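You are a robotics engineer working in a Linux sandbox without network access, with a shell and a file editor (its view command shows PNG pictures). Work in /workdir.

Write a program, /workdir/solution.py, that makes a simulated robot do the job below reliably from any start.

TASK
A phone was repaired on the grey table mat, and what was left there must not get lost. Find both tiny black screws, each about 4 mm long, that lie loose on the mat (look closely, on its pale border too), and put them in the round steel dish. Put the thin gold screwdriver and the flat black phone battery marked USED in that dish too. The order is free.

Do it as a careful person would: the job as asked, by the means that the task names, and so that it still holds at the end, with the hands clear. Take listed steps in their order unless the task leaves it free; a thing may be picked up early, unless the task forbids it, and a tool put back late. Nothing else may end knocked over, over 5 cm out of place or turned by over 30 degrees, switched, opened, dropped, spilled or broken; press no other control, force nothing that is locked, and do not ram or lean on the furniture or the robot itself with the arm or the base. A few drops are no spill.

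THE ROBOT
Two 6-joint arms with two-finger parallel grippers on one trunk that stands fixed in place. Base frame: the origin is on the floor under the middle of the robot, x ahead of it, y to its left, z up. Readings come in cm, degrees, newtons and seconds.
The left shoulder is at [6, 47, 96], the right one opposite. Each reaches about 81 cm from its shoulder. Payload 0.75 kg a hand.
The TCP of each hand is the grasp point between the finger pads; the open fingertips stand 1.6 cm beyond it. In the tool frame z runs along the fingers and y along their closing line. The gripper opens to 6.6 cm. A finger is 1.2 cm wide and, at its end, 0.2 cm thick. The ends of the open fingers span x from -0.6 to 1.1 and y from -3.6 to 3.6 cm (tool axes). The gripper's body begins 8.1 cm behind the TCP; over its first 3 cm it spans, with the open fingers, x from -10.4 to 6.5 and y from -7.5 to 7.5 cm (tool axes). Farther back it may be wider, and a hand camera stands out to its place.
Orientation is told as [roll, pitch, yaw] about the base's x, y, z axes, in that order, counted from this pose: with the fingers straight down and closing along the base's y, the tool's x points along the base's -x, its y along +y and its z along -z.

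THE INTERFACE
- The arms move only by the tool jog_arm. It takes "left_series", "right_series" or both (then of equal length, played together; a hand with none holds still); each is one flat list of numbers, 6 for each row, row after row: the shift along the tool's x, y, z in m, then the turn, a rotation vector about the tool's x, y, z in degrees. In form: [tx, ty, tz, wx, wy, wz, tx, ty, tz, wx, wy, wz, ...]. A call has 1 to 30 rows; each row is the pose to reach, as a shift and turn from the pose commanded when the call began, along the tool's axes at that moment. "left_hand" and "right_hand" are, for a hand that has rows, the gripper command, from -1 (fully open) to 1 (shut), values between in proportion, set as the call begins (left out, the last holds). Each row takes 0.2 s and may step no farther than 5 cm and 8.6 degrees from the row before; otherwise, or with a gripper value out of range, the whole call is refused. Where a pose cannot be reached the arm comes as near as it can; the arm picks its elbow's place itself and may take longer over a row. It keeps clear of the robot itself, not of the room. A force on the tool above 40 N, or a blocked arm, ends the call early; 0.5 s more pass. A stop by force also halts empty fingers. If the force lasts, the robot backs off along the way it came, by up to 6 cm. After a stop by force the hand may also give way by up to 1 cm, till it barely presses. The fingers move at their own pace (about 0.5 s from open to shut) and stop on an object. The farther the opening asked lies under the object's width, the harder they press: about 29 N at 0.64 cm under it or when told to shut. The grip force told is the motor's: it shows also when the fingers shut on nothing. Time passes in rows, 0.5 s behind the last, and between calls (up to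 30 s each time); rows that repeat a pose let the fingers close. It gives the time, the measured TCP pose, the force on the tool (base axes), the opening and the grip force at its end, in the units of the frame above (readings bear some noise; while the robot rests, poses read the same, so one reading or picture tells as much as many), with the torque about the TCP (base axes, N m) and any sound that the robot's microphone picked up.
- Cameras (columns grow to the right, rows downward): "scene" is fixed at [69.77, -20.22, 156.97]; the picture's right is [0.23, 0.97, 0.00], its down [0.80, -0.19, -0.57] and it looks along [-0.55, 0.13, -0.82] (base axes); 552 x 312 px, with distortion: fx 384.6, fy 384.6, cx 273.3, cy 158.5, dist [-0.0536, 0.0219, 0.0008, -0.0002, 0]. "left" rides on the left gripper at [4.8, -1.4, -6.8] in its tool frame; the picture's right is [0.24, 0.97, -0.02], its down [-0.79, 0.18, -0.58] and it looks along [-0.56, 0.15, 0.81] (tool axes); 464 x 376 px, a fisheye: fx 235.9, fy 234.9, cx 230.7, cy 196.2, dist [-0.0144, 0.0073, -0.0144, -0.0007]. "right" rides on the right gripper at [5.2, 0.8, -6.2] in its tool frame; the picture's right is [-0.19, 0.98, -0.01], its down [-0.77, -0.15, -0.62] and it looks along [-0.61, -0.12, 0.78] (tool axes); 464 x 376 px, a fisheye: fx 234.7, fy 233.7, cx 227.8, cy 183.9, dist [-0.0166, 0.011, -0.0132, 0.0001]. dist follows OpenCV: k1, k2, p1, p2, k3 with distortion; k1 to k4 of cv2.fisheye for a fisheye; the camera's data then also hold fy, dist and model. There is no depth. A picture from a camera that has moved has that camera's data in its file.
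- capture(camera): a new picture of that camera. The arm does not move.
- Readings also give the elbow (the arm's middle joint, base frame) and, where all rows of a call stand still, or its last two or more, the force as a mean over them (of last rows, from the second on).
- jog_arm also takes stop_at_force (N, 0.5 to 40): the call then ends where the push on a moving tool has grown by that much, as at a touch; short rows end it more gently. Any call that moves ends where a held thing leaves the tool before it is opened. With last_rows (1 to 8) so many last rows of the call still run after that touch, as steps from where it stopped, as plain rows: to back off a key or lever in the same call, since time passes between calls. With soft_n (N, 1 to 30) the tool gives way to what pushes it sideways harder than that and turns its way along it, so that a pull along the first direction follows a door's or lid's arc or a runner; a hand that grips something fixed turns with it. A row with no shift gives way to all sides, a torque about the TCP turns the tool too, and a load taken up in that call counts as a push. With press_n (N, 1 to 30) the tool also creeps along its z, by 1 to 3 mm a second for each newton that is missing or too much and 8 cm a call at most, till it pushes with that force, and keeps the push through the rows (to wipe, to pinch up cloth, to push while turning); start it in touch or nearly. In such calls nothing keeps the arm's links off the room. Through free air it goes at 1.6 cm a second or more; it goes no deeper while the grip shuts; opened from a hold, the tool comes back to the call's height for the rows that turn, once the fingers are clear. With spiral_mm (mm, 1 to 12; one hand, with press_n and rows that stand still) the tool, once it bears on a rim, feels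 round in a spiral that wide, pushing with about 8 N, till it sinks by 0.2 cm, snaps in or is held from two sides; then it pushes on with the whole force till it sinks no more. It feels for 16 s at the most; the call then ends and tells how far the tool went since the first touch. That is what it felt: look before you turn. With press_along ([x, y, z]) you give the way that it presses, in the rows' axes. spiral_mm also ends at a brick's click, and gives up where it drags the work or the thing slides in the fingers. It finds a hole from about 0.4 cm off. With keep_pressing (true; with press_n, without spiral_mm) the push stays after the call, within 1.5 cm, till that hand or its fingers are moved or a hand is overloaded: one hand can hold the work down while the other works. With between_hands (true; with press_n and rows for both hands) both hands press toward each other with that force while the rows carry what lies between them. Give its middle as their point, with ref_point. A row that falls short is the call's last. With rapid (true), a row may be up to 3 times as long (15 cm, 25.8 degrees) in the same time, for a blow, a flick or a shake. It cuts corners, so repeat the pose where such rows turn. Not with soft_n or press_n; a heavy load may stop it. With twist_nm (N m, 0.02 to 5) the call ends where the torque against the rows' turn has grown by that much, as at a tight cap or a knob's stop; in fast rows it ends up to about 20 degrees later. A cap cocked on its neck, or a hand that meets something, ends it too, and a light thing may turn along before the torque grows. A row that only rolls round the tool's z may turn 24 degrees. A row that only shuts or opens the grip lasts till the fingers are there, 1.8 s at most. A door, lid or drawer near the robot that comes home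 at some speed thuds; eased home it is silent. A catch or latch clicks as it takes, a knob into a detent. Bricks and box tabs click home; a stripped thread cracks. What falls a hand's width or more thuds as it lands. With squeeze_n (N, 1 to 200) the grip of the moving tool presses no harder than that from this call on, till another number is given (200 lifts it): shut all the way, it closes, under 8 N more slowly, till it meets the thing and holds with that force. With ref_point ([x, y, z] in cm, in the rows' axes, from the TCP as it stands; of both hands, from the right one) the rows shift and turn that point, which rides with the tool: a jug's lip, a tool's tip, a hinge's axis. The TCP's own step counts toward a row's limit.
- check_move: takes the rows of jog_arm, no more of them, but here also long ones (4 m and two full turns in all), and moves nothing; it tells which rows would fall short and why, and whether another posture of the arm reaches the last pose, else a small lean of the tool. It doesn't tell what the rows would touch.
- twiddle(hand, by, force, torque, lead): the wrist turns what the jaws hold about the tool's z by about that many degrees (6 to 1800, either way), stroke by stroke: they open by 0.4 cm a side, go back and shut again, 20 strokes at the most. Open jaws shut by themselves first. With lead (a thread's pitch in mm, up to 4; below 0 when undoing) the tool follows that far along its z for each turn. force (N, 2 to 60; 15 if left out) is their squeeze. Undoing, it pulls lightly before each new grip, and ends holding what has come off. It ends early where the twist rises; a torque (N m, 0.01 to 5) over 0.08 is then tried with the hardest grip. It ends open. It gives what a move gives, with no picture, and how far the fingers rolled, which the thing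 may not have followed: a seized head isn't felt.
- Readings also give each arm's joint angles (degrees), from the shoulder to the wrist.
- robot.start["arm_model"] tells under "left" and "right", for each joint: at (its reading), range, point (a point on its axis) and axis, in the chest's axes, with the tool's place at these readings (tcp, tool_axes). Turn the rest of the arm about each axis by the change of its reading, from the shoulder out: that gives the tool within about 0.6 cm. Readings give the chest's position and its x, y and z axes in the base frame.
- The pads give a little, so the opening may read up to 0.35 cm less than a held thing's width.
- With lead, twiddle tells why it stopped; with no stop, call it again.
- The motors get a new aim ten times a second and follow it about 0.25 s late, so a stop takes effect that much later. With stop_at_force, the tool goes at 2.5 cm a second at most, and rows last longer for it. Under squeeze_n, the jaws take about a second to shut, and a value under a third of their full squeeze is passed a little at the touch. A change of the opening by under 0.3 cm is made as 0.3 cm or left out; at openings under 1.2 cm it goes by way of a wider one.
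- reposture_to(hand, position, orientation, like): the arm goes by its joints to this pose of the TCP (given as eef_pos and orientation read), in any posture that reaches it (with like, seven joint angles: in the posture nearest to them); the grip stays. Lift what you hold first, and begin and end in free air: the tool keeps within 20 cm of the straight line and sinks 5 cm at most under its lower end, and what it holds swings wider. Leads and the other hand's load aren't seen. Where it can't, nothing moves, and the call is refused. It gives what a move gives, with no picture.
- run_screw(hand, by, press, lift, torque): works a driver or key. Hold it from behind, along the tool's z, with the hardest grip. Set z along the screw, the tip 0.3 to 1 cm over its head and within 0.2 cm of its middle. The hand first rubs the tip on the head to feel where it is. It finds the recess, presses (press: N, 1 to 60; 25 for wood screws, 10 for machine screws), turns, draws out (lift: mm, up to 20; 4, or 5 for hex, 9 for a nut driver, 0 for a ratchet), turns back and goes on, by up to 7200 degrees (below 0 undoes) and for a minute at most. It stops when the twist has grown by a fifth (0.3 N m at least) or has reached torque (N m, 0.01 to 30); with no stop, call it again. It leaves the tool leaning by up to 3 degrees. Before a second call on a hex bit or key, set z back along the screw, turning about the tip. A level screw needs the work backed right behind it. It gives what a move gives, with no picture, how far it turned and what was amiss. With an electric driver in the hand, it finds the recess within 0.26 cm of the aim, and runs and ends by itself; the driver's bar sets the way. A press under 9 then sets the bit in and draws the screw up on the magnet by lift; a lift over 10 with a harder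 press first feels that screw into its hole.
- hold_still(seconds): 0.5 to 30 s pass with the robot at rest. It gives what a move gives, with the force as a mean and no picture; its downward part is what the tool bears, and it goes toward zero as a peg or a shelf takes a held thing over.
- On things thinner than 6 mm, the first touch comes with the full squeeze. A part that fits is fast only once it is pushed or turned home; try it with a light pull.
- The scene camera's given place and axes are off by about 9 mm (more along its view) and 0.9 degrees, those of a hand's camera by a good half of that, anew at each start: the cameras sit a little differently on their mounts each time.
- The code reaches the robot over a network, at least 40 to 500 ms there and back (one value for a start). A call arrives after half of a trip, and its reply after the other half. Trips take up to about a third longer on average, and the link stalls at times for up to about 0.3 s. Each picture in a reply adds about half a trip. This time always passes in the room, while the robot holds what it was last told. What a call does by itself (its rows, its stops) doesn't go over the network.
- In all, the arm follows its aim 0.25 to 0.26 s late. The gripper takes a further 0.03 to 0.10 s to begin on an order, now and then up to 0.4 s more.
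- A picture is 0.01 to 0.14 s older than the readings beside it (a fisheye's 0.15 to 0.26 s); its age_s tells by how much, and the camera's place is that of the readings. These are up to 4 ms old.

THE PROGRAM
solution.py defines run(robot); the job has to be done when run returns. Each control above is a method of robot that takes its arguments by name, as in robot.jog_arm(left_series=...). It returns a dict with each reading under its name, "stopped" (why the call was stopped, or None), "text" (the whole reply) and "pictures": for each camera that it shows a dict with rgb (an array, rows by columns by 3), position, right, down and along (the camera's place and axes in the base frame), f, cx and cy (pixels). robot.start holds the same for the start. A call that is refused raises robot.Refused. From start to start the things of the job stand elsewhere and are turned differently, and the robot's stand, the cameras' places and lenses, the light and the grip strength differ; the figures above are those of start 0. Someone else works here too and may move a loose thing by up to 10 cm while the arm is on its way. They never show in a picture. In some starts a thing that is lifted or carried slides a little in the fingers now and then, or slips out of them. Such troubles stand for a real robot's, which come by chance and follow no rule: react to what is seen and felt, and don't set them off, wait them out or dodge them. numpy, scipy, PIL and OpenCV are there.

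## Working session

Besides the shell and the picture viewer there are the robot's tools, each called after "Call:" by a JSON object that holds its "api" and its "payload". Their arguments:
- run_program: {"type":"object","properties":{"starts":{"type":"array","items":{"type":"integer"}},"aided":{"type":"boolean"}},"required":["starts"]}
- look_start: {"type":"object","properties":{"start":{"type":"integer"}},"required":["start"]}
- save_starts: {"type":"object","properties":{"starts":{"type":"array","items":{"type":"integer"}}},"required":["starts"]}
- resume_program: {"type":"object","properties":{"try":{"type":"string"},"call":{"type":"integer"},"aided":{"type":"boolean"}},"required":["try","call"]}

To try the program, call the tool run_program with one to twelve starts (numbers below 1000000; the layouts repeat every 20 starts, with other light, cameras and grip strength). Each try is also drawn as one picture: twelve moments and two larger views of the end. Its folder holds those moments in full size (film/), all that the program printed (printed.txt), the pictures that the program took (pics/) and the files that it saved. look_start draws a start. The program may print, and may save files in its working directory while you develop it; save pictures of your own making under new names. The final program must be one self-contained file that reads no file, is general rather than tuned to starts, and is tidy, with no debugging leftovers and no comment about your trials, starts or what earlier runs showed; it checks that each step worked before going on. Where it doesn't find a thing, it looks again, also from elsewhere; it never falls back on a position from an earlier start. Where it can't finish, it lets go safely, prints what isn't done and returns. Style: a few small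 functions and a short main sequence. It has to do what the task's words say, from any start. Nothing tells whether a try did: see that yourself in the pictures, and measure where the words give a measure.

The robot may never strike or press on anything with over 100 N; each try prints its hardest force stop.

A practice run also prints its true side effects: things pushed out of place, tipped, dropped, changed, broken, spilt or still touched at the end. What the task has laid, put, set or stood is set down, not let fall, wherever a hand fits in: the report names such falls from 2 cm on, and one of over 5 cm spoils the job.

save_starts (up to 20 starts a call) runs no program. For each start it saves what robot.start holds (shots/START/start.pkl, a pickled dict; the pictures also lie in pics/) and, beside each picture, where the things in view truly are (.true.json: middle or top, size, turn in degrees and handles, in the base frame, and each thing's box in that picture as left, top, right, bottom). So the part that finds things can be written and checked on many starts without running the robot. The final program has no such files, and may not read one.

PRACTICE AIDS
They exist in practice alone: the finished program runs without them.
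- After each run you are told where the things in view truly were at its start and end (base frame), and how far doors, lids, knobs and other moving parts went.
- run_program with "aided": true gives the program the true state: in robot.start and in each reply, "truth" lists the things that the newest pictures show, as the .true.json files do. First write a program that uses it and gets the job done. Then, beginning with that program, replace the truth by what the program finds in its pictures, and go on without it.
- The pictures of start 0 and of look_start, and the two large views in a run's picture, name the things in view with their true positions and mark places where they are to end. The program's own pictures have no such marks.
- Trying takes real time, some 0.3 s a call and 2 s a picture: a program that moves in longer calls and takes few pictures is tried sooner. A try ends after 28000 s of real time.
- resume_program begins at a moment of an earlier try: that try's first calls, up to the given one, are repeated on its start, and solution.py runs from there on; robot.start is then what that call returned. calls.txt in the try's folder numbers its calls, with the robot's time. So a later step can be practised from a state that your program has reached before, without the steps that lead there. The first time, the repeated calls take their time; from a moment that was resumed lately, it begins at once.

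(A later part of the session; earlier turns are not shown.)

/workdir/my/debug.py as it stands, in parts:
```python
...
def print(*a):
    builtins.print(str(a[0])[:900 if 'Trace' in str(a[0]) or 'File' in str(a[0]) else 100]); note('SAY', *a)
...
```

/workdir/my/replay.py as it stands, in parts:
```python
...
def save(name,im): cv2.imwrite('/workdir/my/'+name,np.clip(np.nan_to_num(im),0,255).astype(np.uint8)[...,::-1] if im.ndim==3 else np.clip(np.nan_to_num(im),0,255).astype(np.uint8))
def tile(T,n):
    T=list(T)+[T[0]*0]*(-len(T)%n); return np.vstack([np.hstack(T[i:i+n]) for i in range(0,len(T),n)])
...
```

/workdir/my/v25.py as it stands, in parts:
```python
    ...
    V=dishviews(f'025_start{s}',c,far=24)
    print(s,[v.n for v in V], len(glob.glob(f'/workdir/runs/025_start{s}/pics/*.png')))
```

View /workdir/my/a1.png

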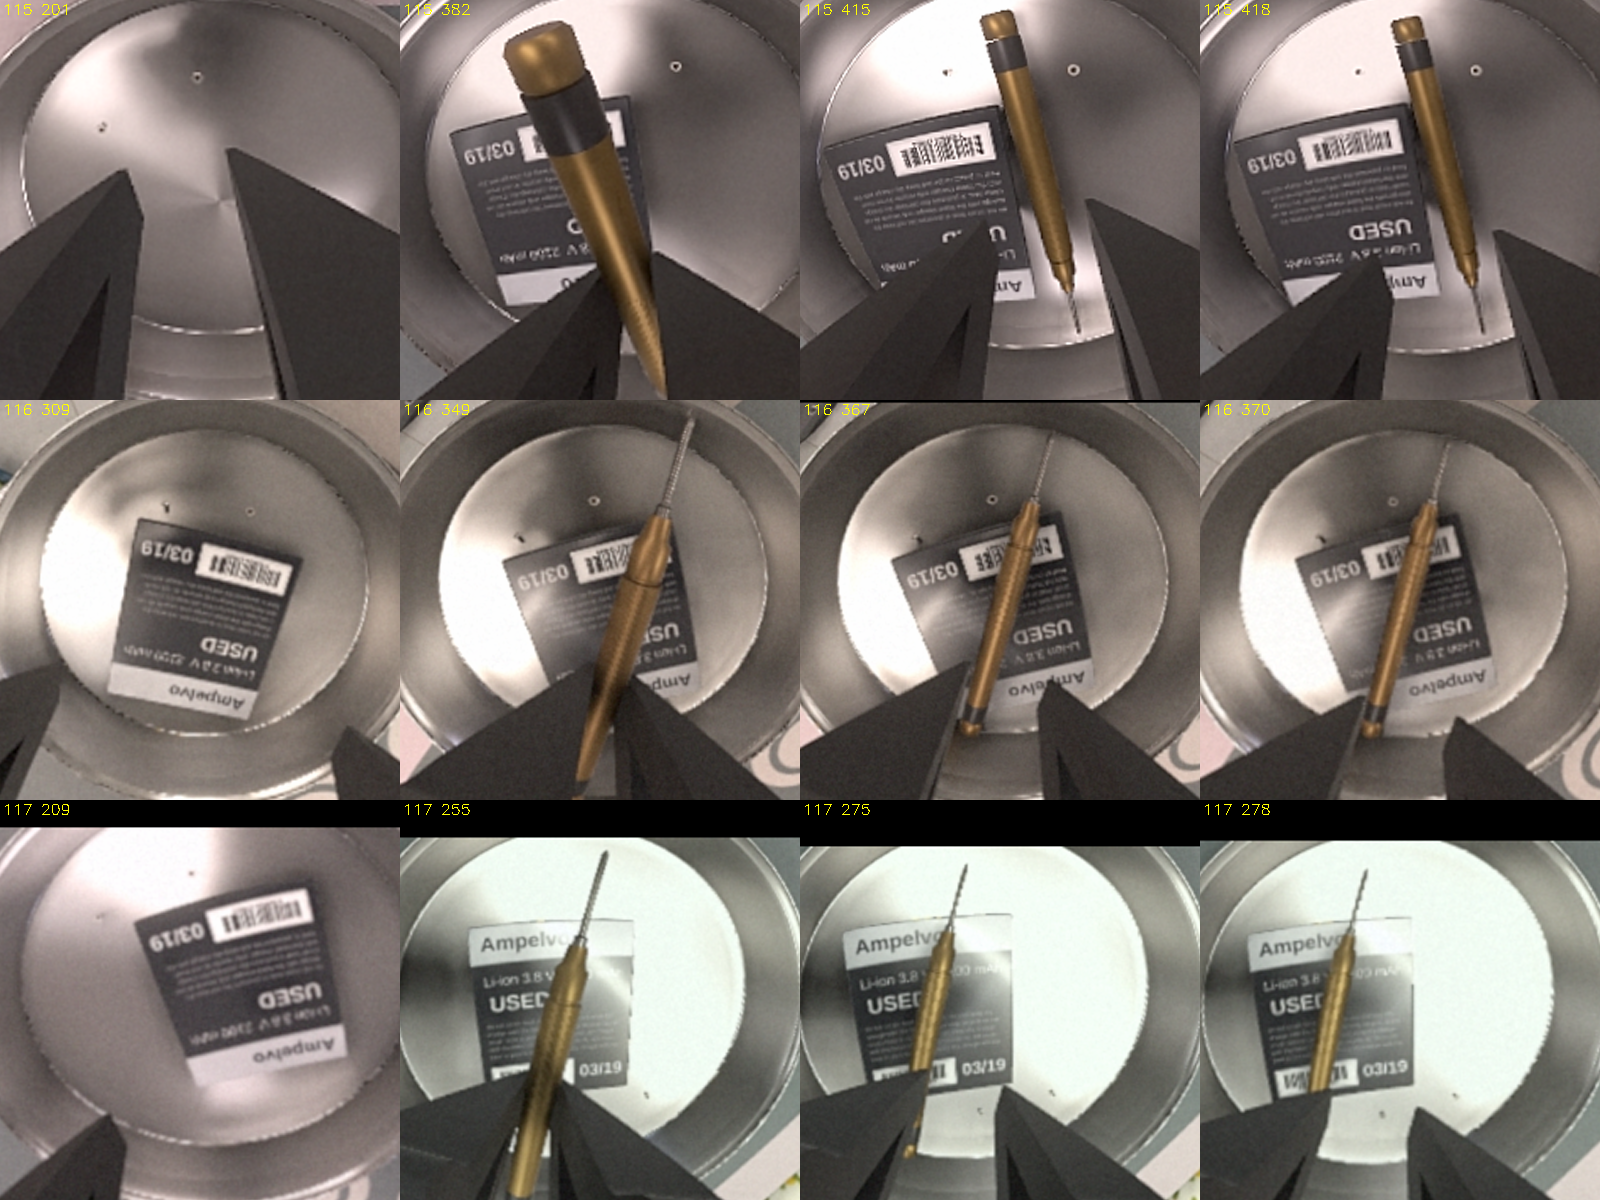

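View /workdir/my/a2.png

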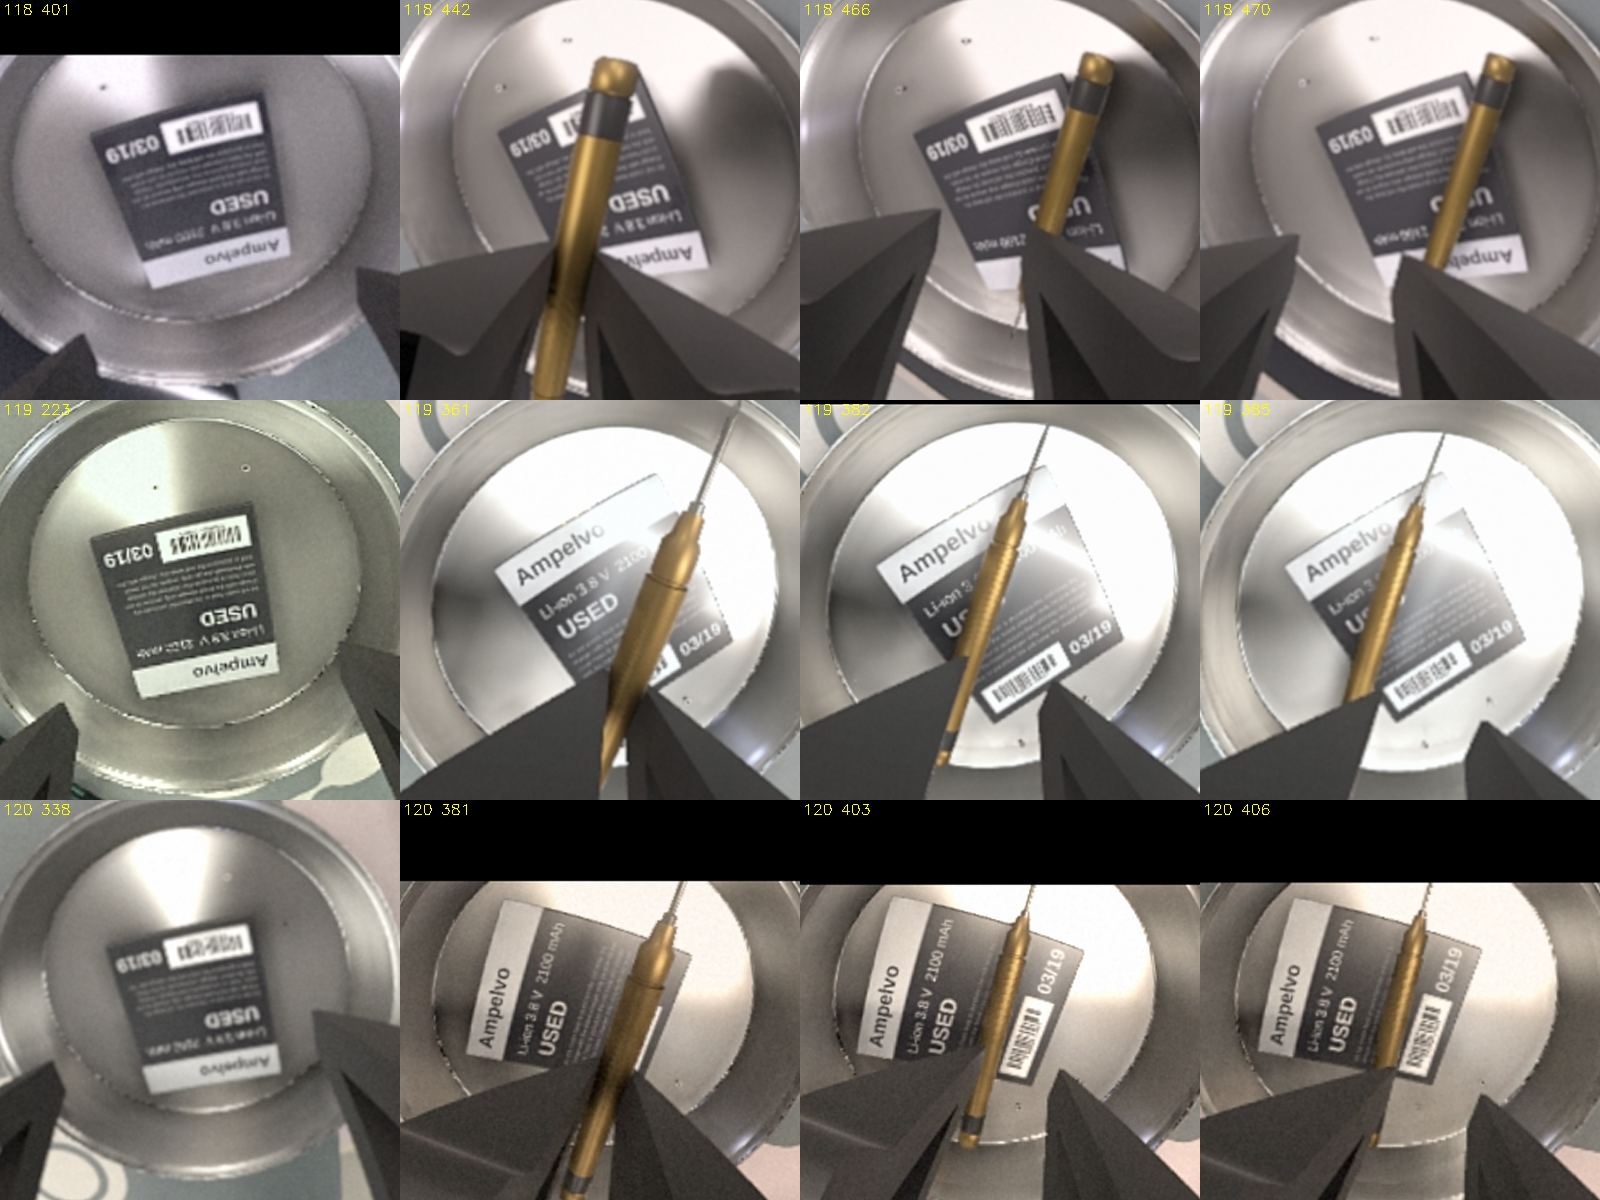

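View /workdir/my/a3.png

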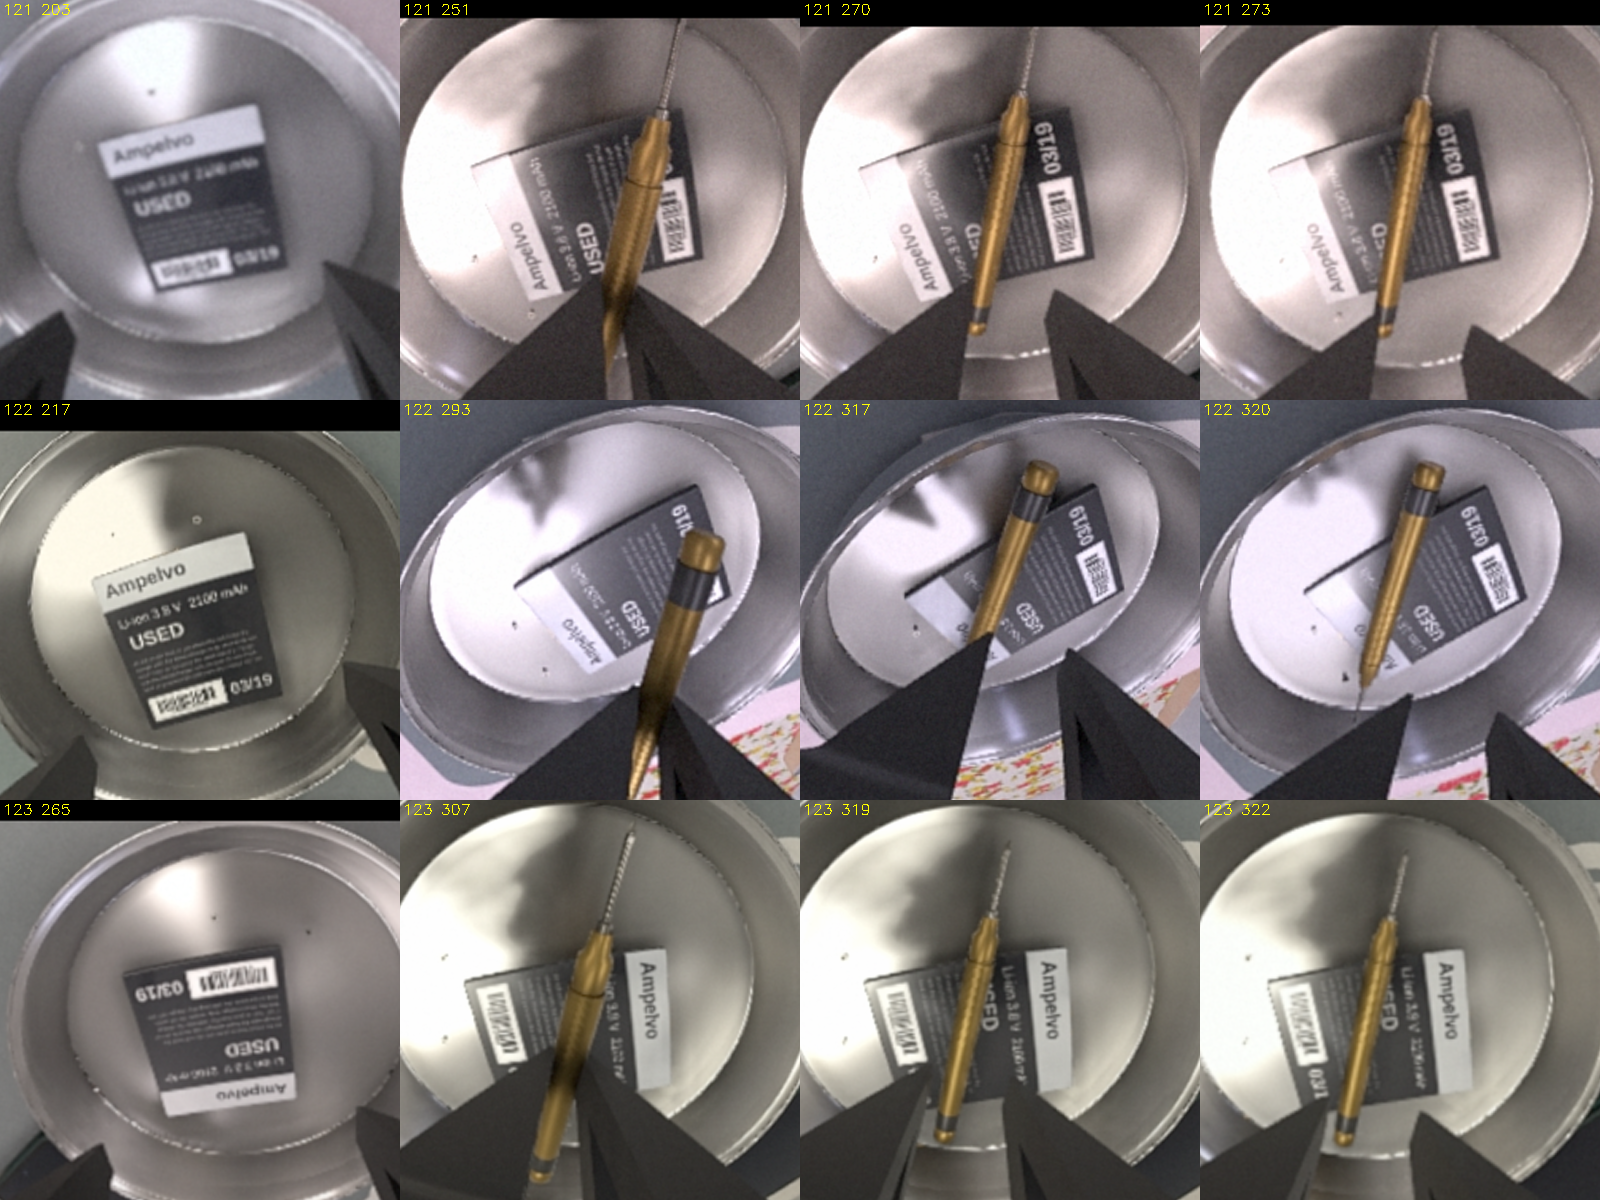

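```bash
cd /workdir/runs && ls 037_start115 && head -5 037_start115/calls.txt | cut -c1-260; for s in 114 115 116 118 119 120; do echo "== $s"; grep -n -i "left the tool\|thud\|stopp\|reposture" 037_start$s/calls.txt | cut -c1-200; done; cmp ../solution.py ../my/final_ctx7.py && echo same
```

```text
calls.txt
film
film.png
pics
printed.txt
solution.py
1 0.1 s capture
2 0.3 s capture
3 0.6 s capture
4 2.1 s capture
5 2.9 s capture
== 114
7:7 15.1 s reposture_to
9:9 21.6 s reposture_to
129:129 243.5 s reposture_to
250:250 470.9 s reposture_to
307:307 581.2 s reposture_to
== 115
7:7 10.5 s reposture_to
23:23 40.2 s reposture_to
199:199 299.5 s reposture_to
203:203 308.4 s reposture_to
236:236 362.9 s reposture_to
240:240 371.7 s reposture_to
292:292 474.9 s reposture_to
374:374 589.0 s reposture_to
== 116
21:21 33.8 s reposture_to
23:23 37.3 s reposture_to
25:25 39.8 s reposture_to
197:197 290.9 s reposture_to
201:201 300.3 s reposture_to
329:329 503.3 s reposture_to
== 118
7:7 10.3 s reposture_to
19:19 32.4 s reposture_to
191:191 289.5 s reposture_to
197:197 301.8 s reposture_to
229:229 365.2 s reposture_to
245:245 395.4 s reposture_to
247:247 398.1 s reposture_to
360:360 578.8 s reposture_to
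426:426 681.1 s reposture_to
== 119
7:7 9.2 s reposture_to
17:17 28.6 s reposture_to
197:197 301.2 s reposture_to
233:233 355.9 s reposture_to
238:238 366.9 s reposture_to
273:273 424.3 s reposture_to
279:279 437.1 s reposture_to
348:348 545.4 s reposture_to
== 120
7:7 11.5 s reposture_to
19:19 36.9 s reposture_to
182:182 318.6 s reposture_to
187:187 330.8 s reposture_to
221:221 399.1 s reposture_to
225:225 409.4 s reposture_to
297:297 540.4 s reposture_to
362:362 660.0 s reposture_to
same
```

View /workdir/runs/037_start115/film.png

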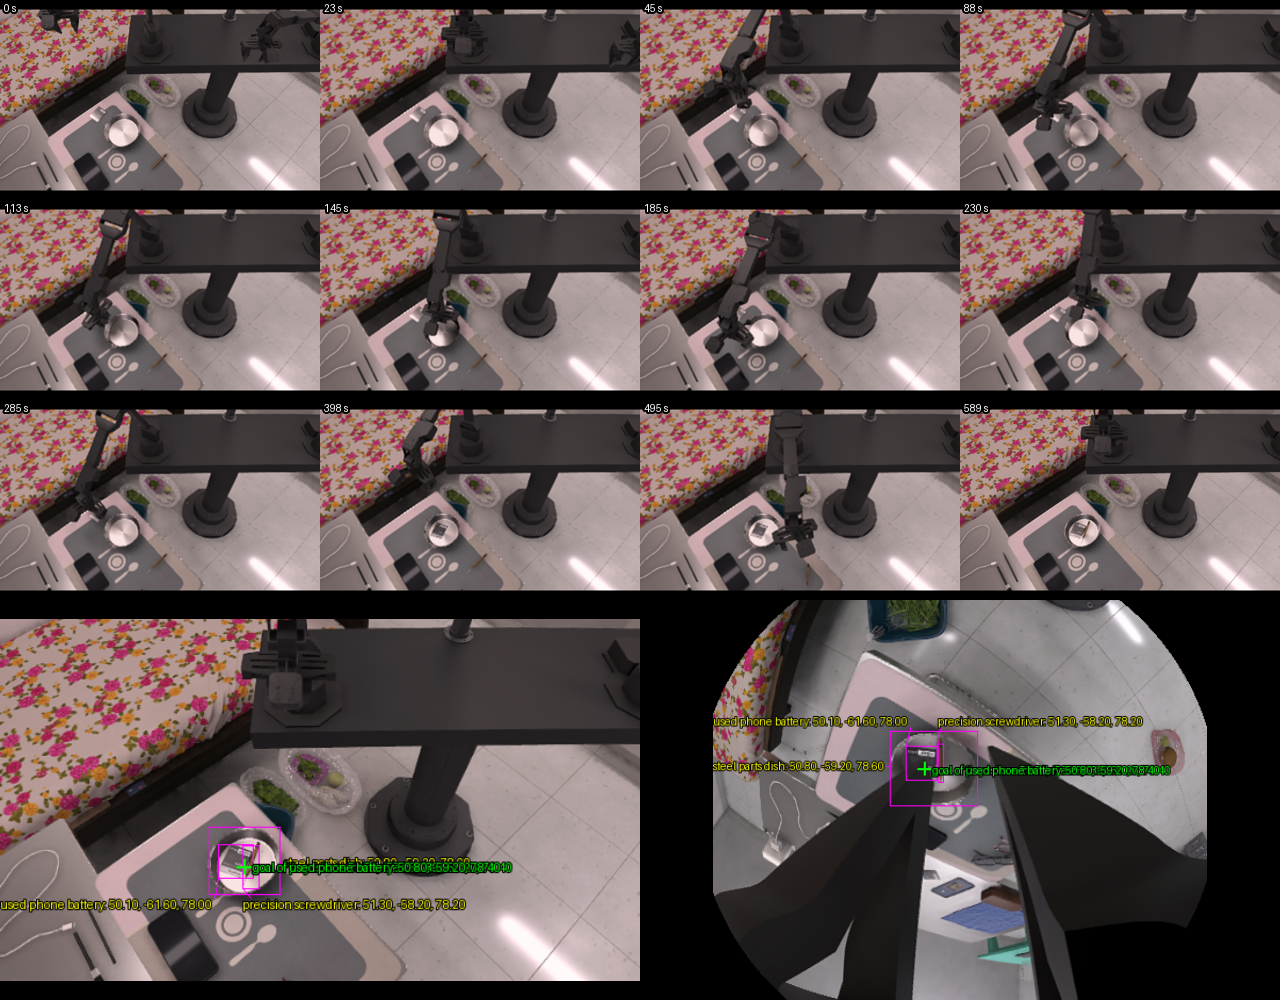

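```bash
cd /workdir/my && cat > v37s.py <<'EOF'
from dv import *
T=[]
for s,calls in {114:[129],115:[199,236],116:[197],118:[191],119:[233,273],120:[182,221]}.items():
    run=f'/workdir/runs/037_start{s}'
    caps=[int(l.split()[0]) for l in open(run+'/calls.txt') if 'capture' in l]
    pics=sorted((f for f in glob.glob(run+'/pics/*.png') if not os.path.basename(f).startswith('000')),key=lambda f:int(os.path.basename(f).split('_')[0]))
    print(s,len(caps),len(pics))
    for c in calls:
        k=max(i for i,n in enumerate(caps) if n<c)
        for j in (k,k+3):
            im=cv2.resize(cv2.imread(pics[j])[...,::-1],(290,235)).astype(np.float32)
            T.append(cv2.putText(np.ascontiguousarray(im),f'{s} call {caps[j]}',(2,14),0,.5,(255,255,0)))
save('a.png',tile(T,6))
EOF
python v37s.py
```

```text
114 51 51
115 79 79
116 58 58
118 81 81
119 59 59
120 64 64
```

View /workdir/my/a.png

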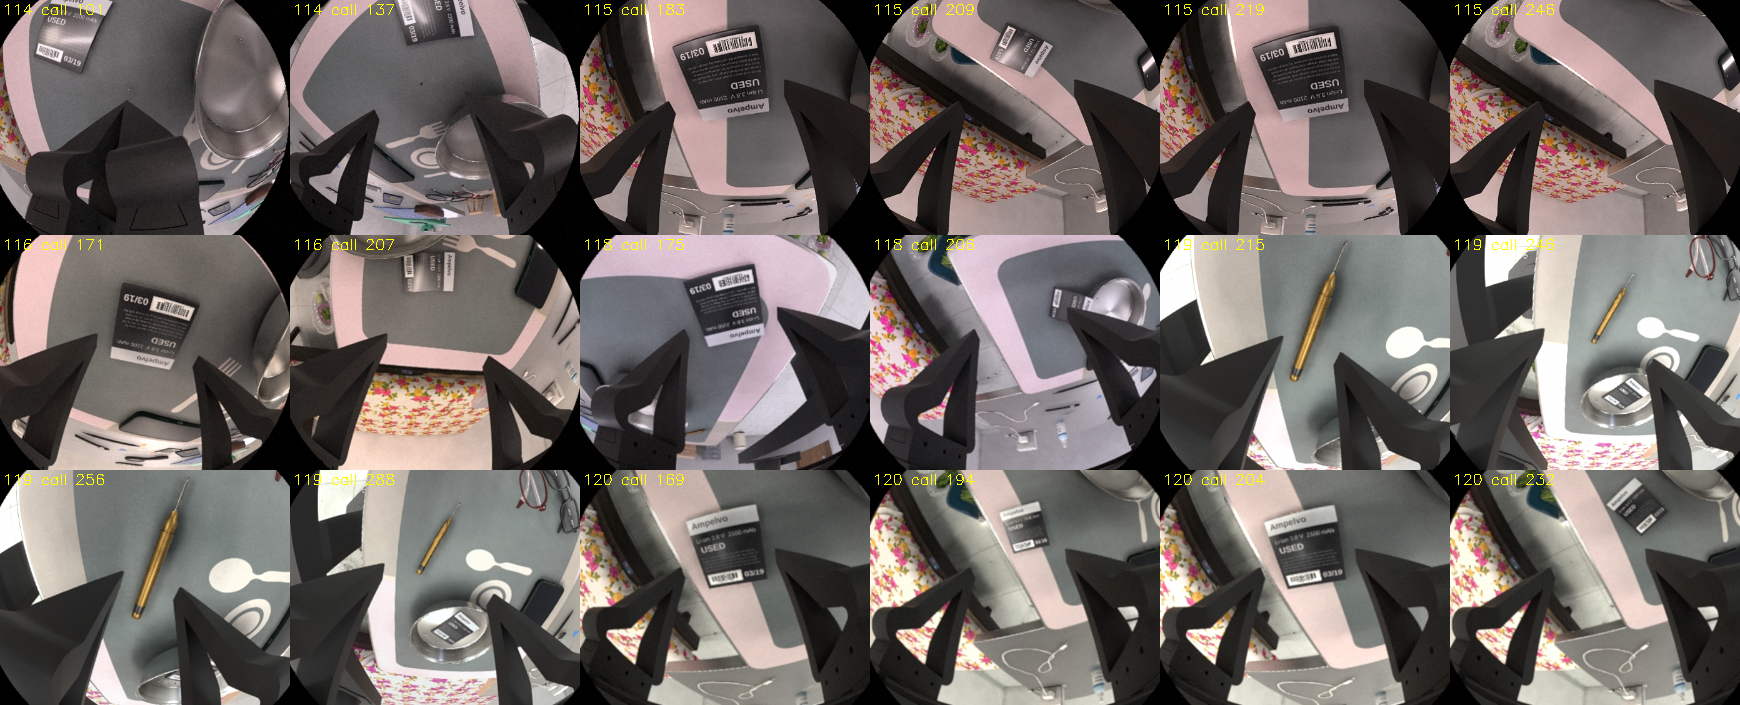

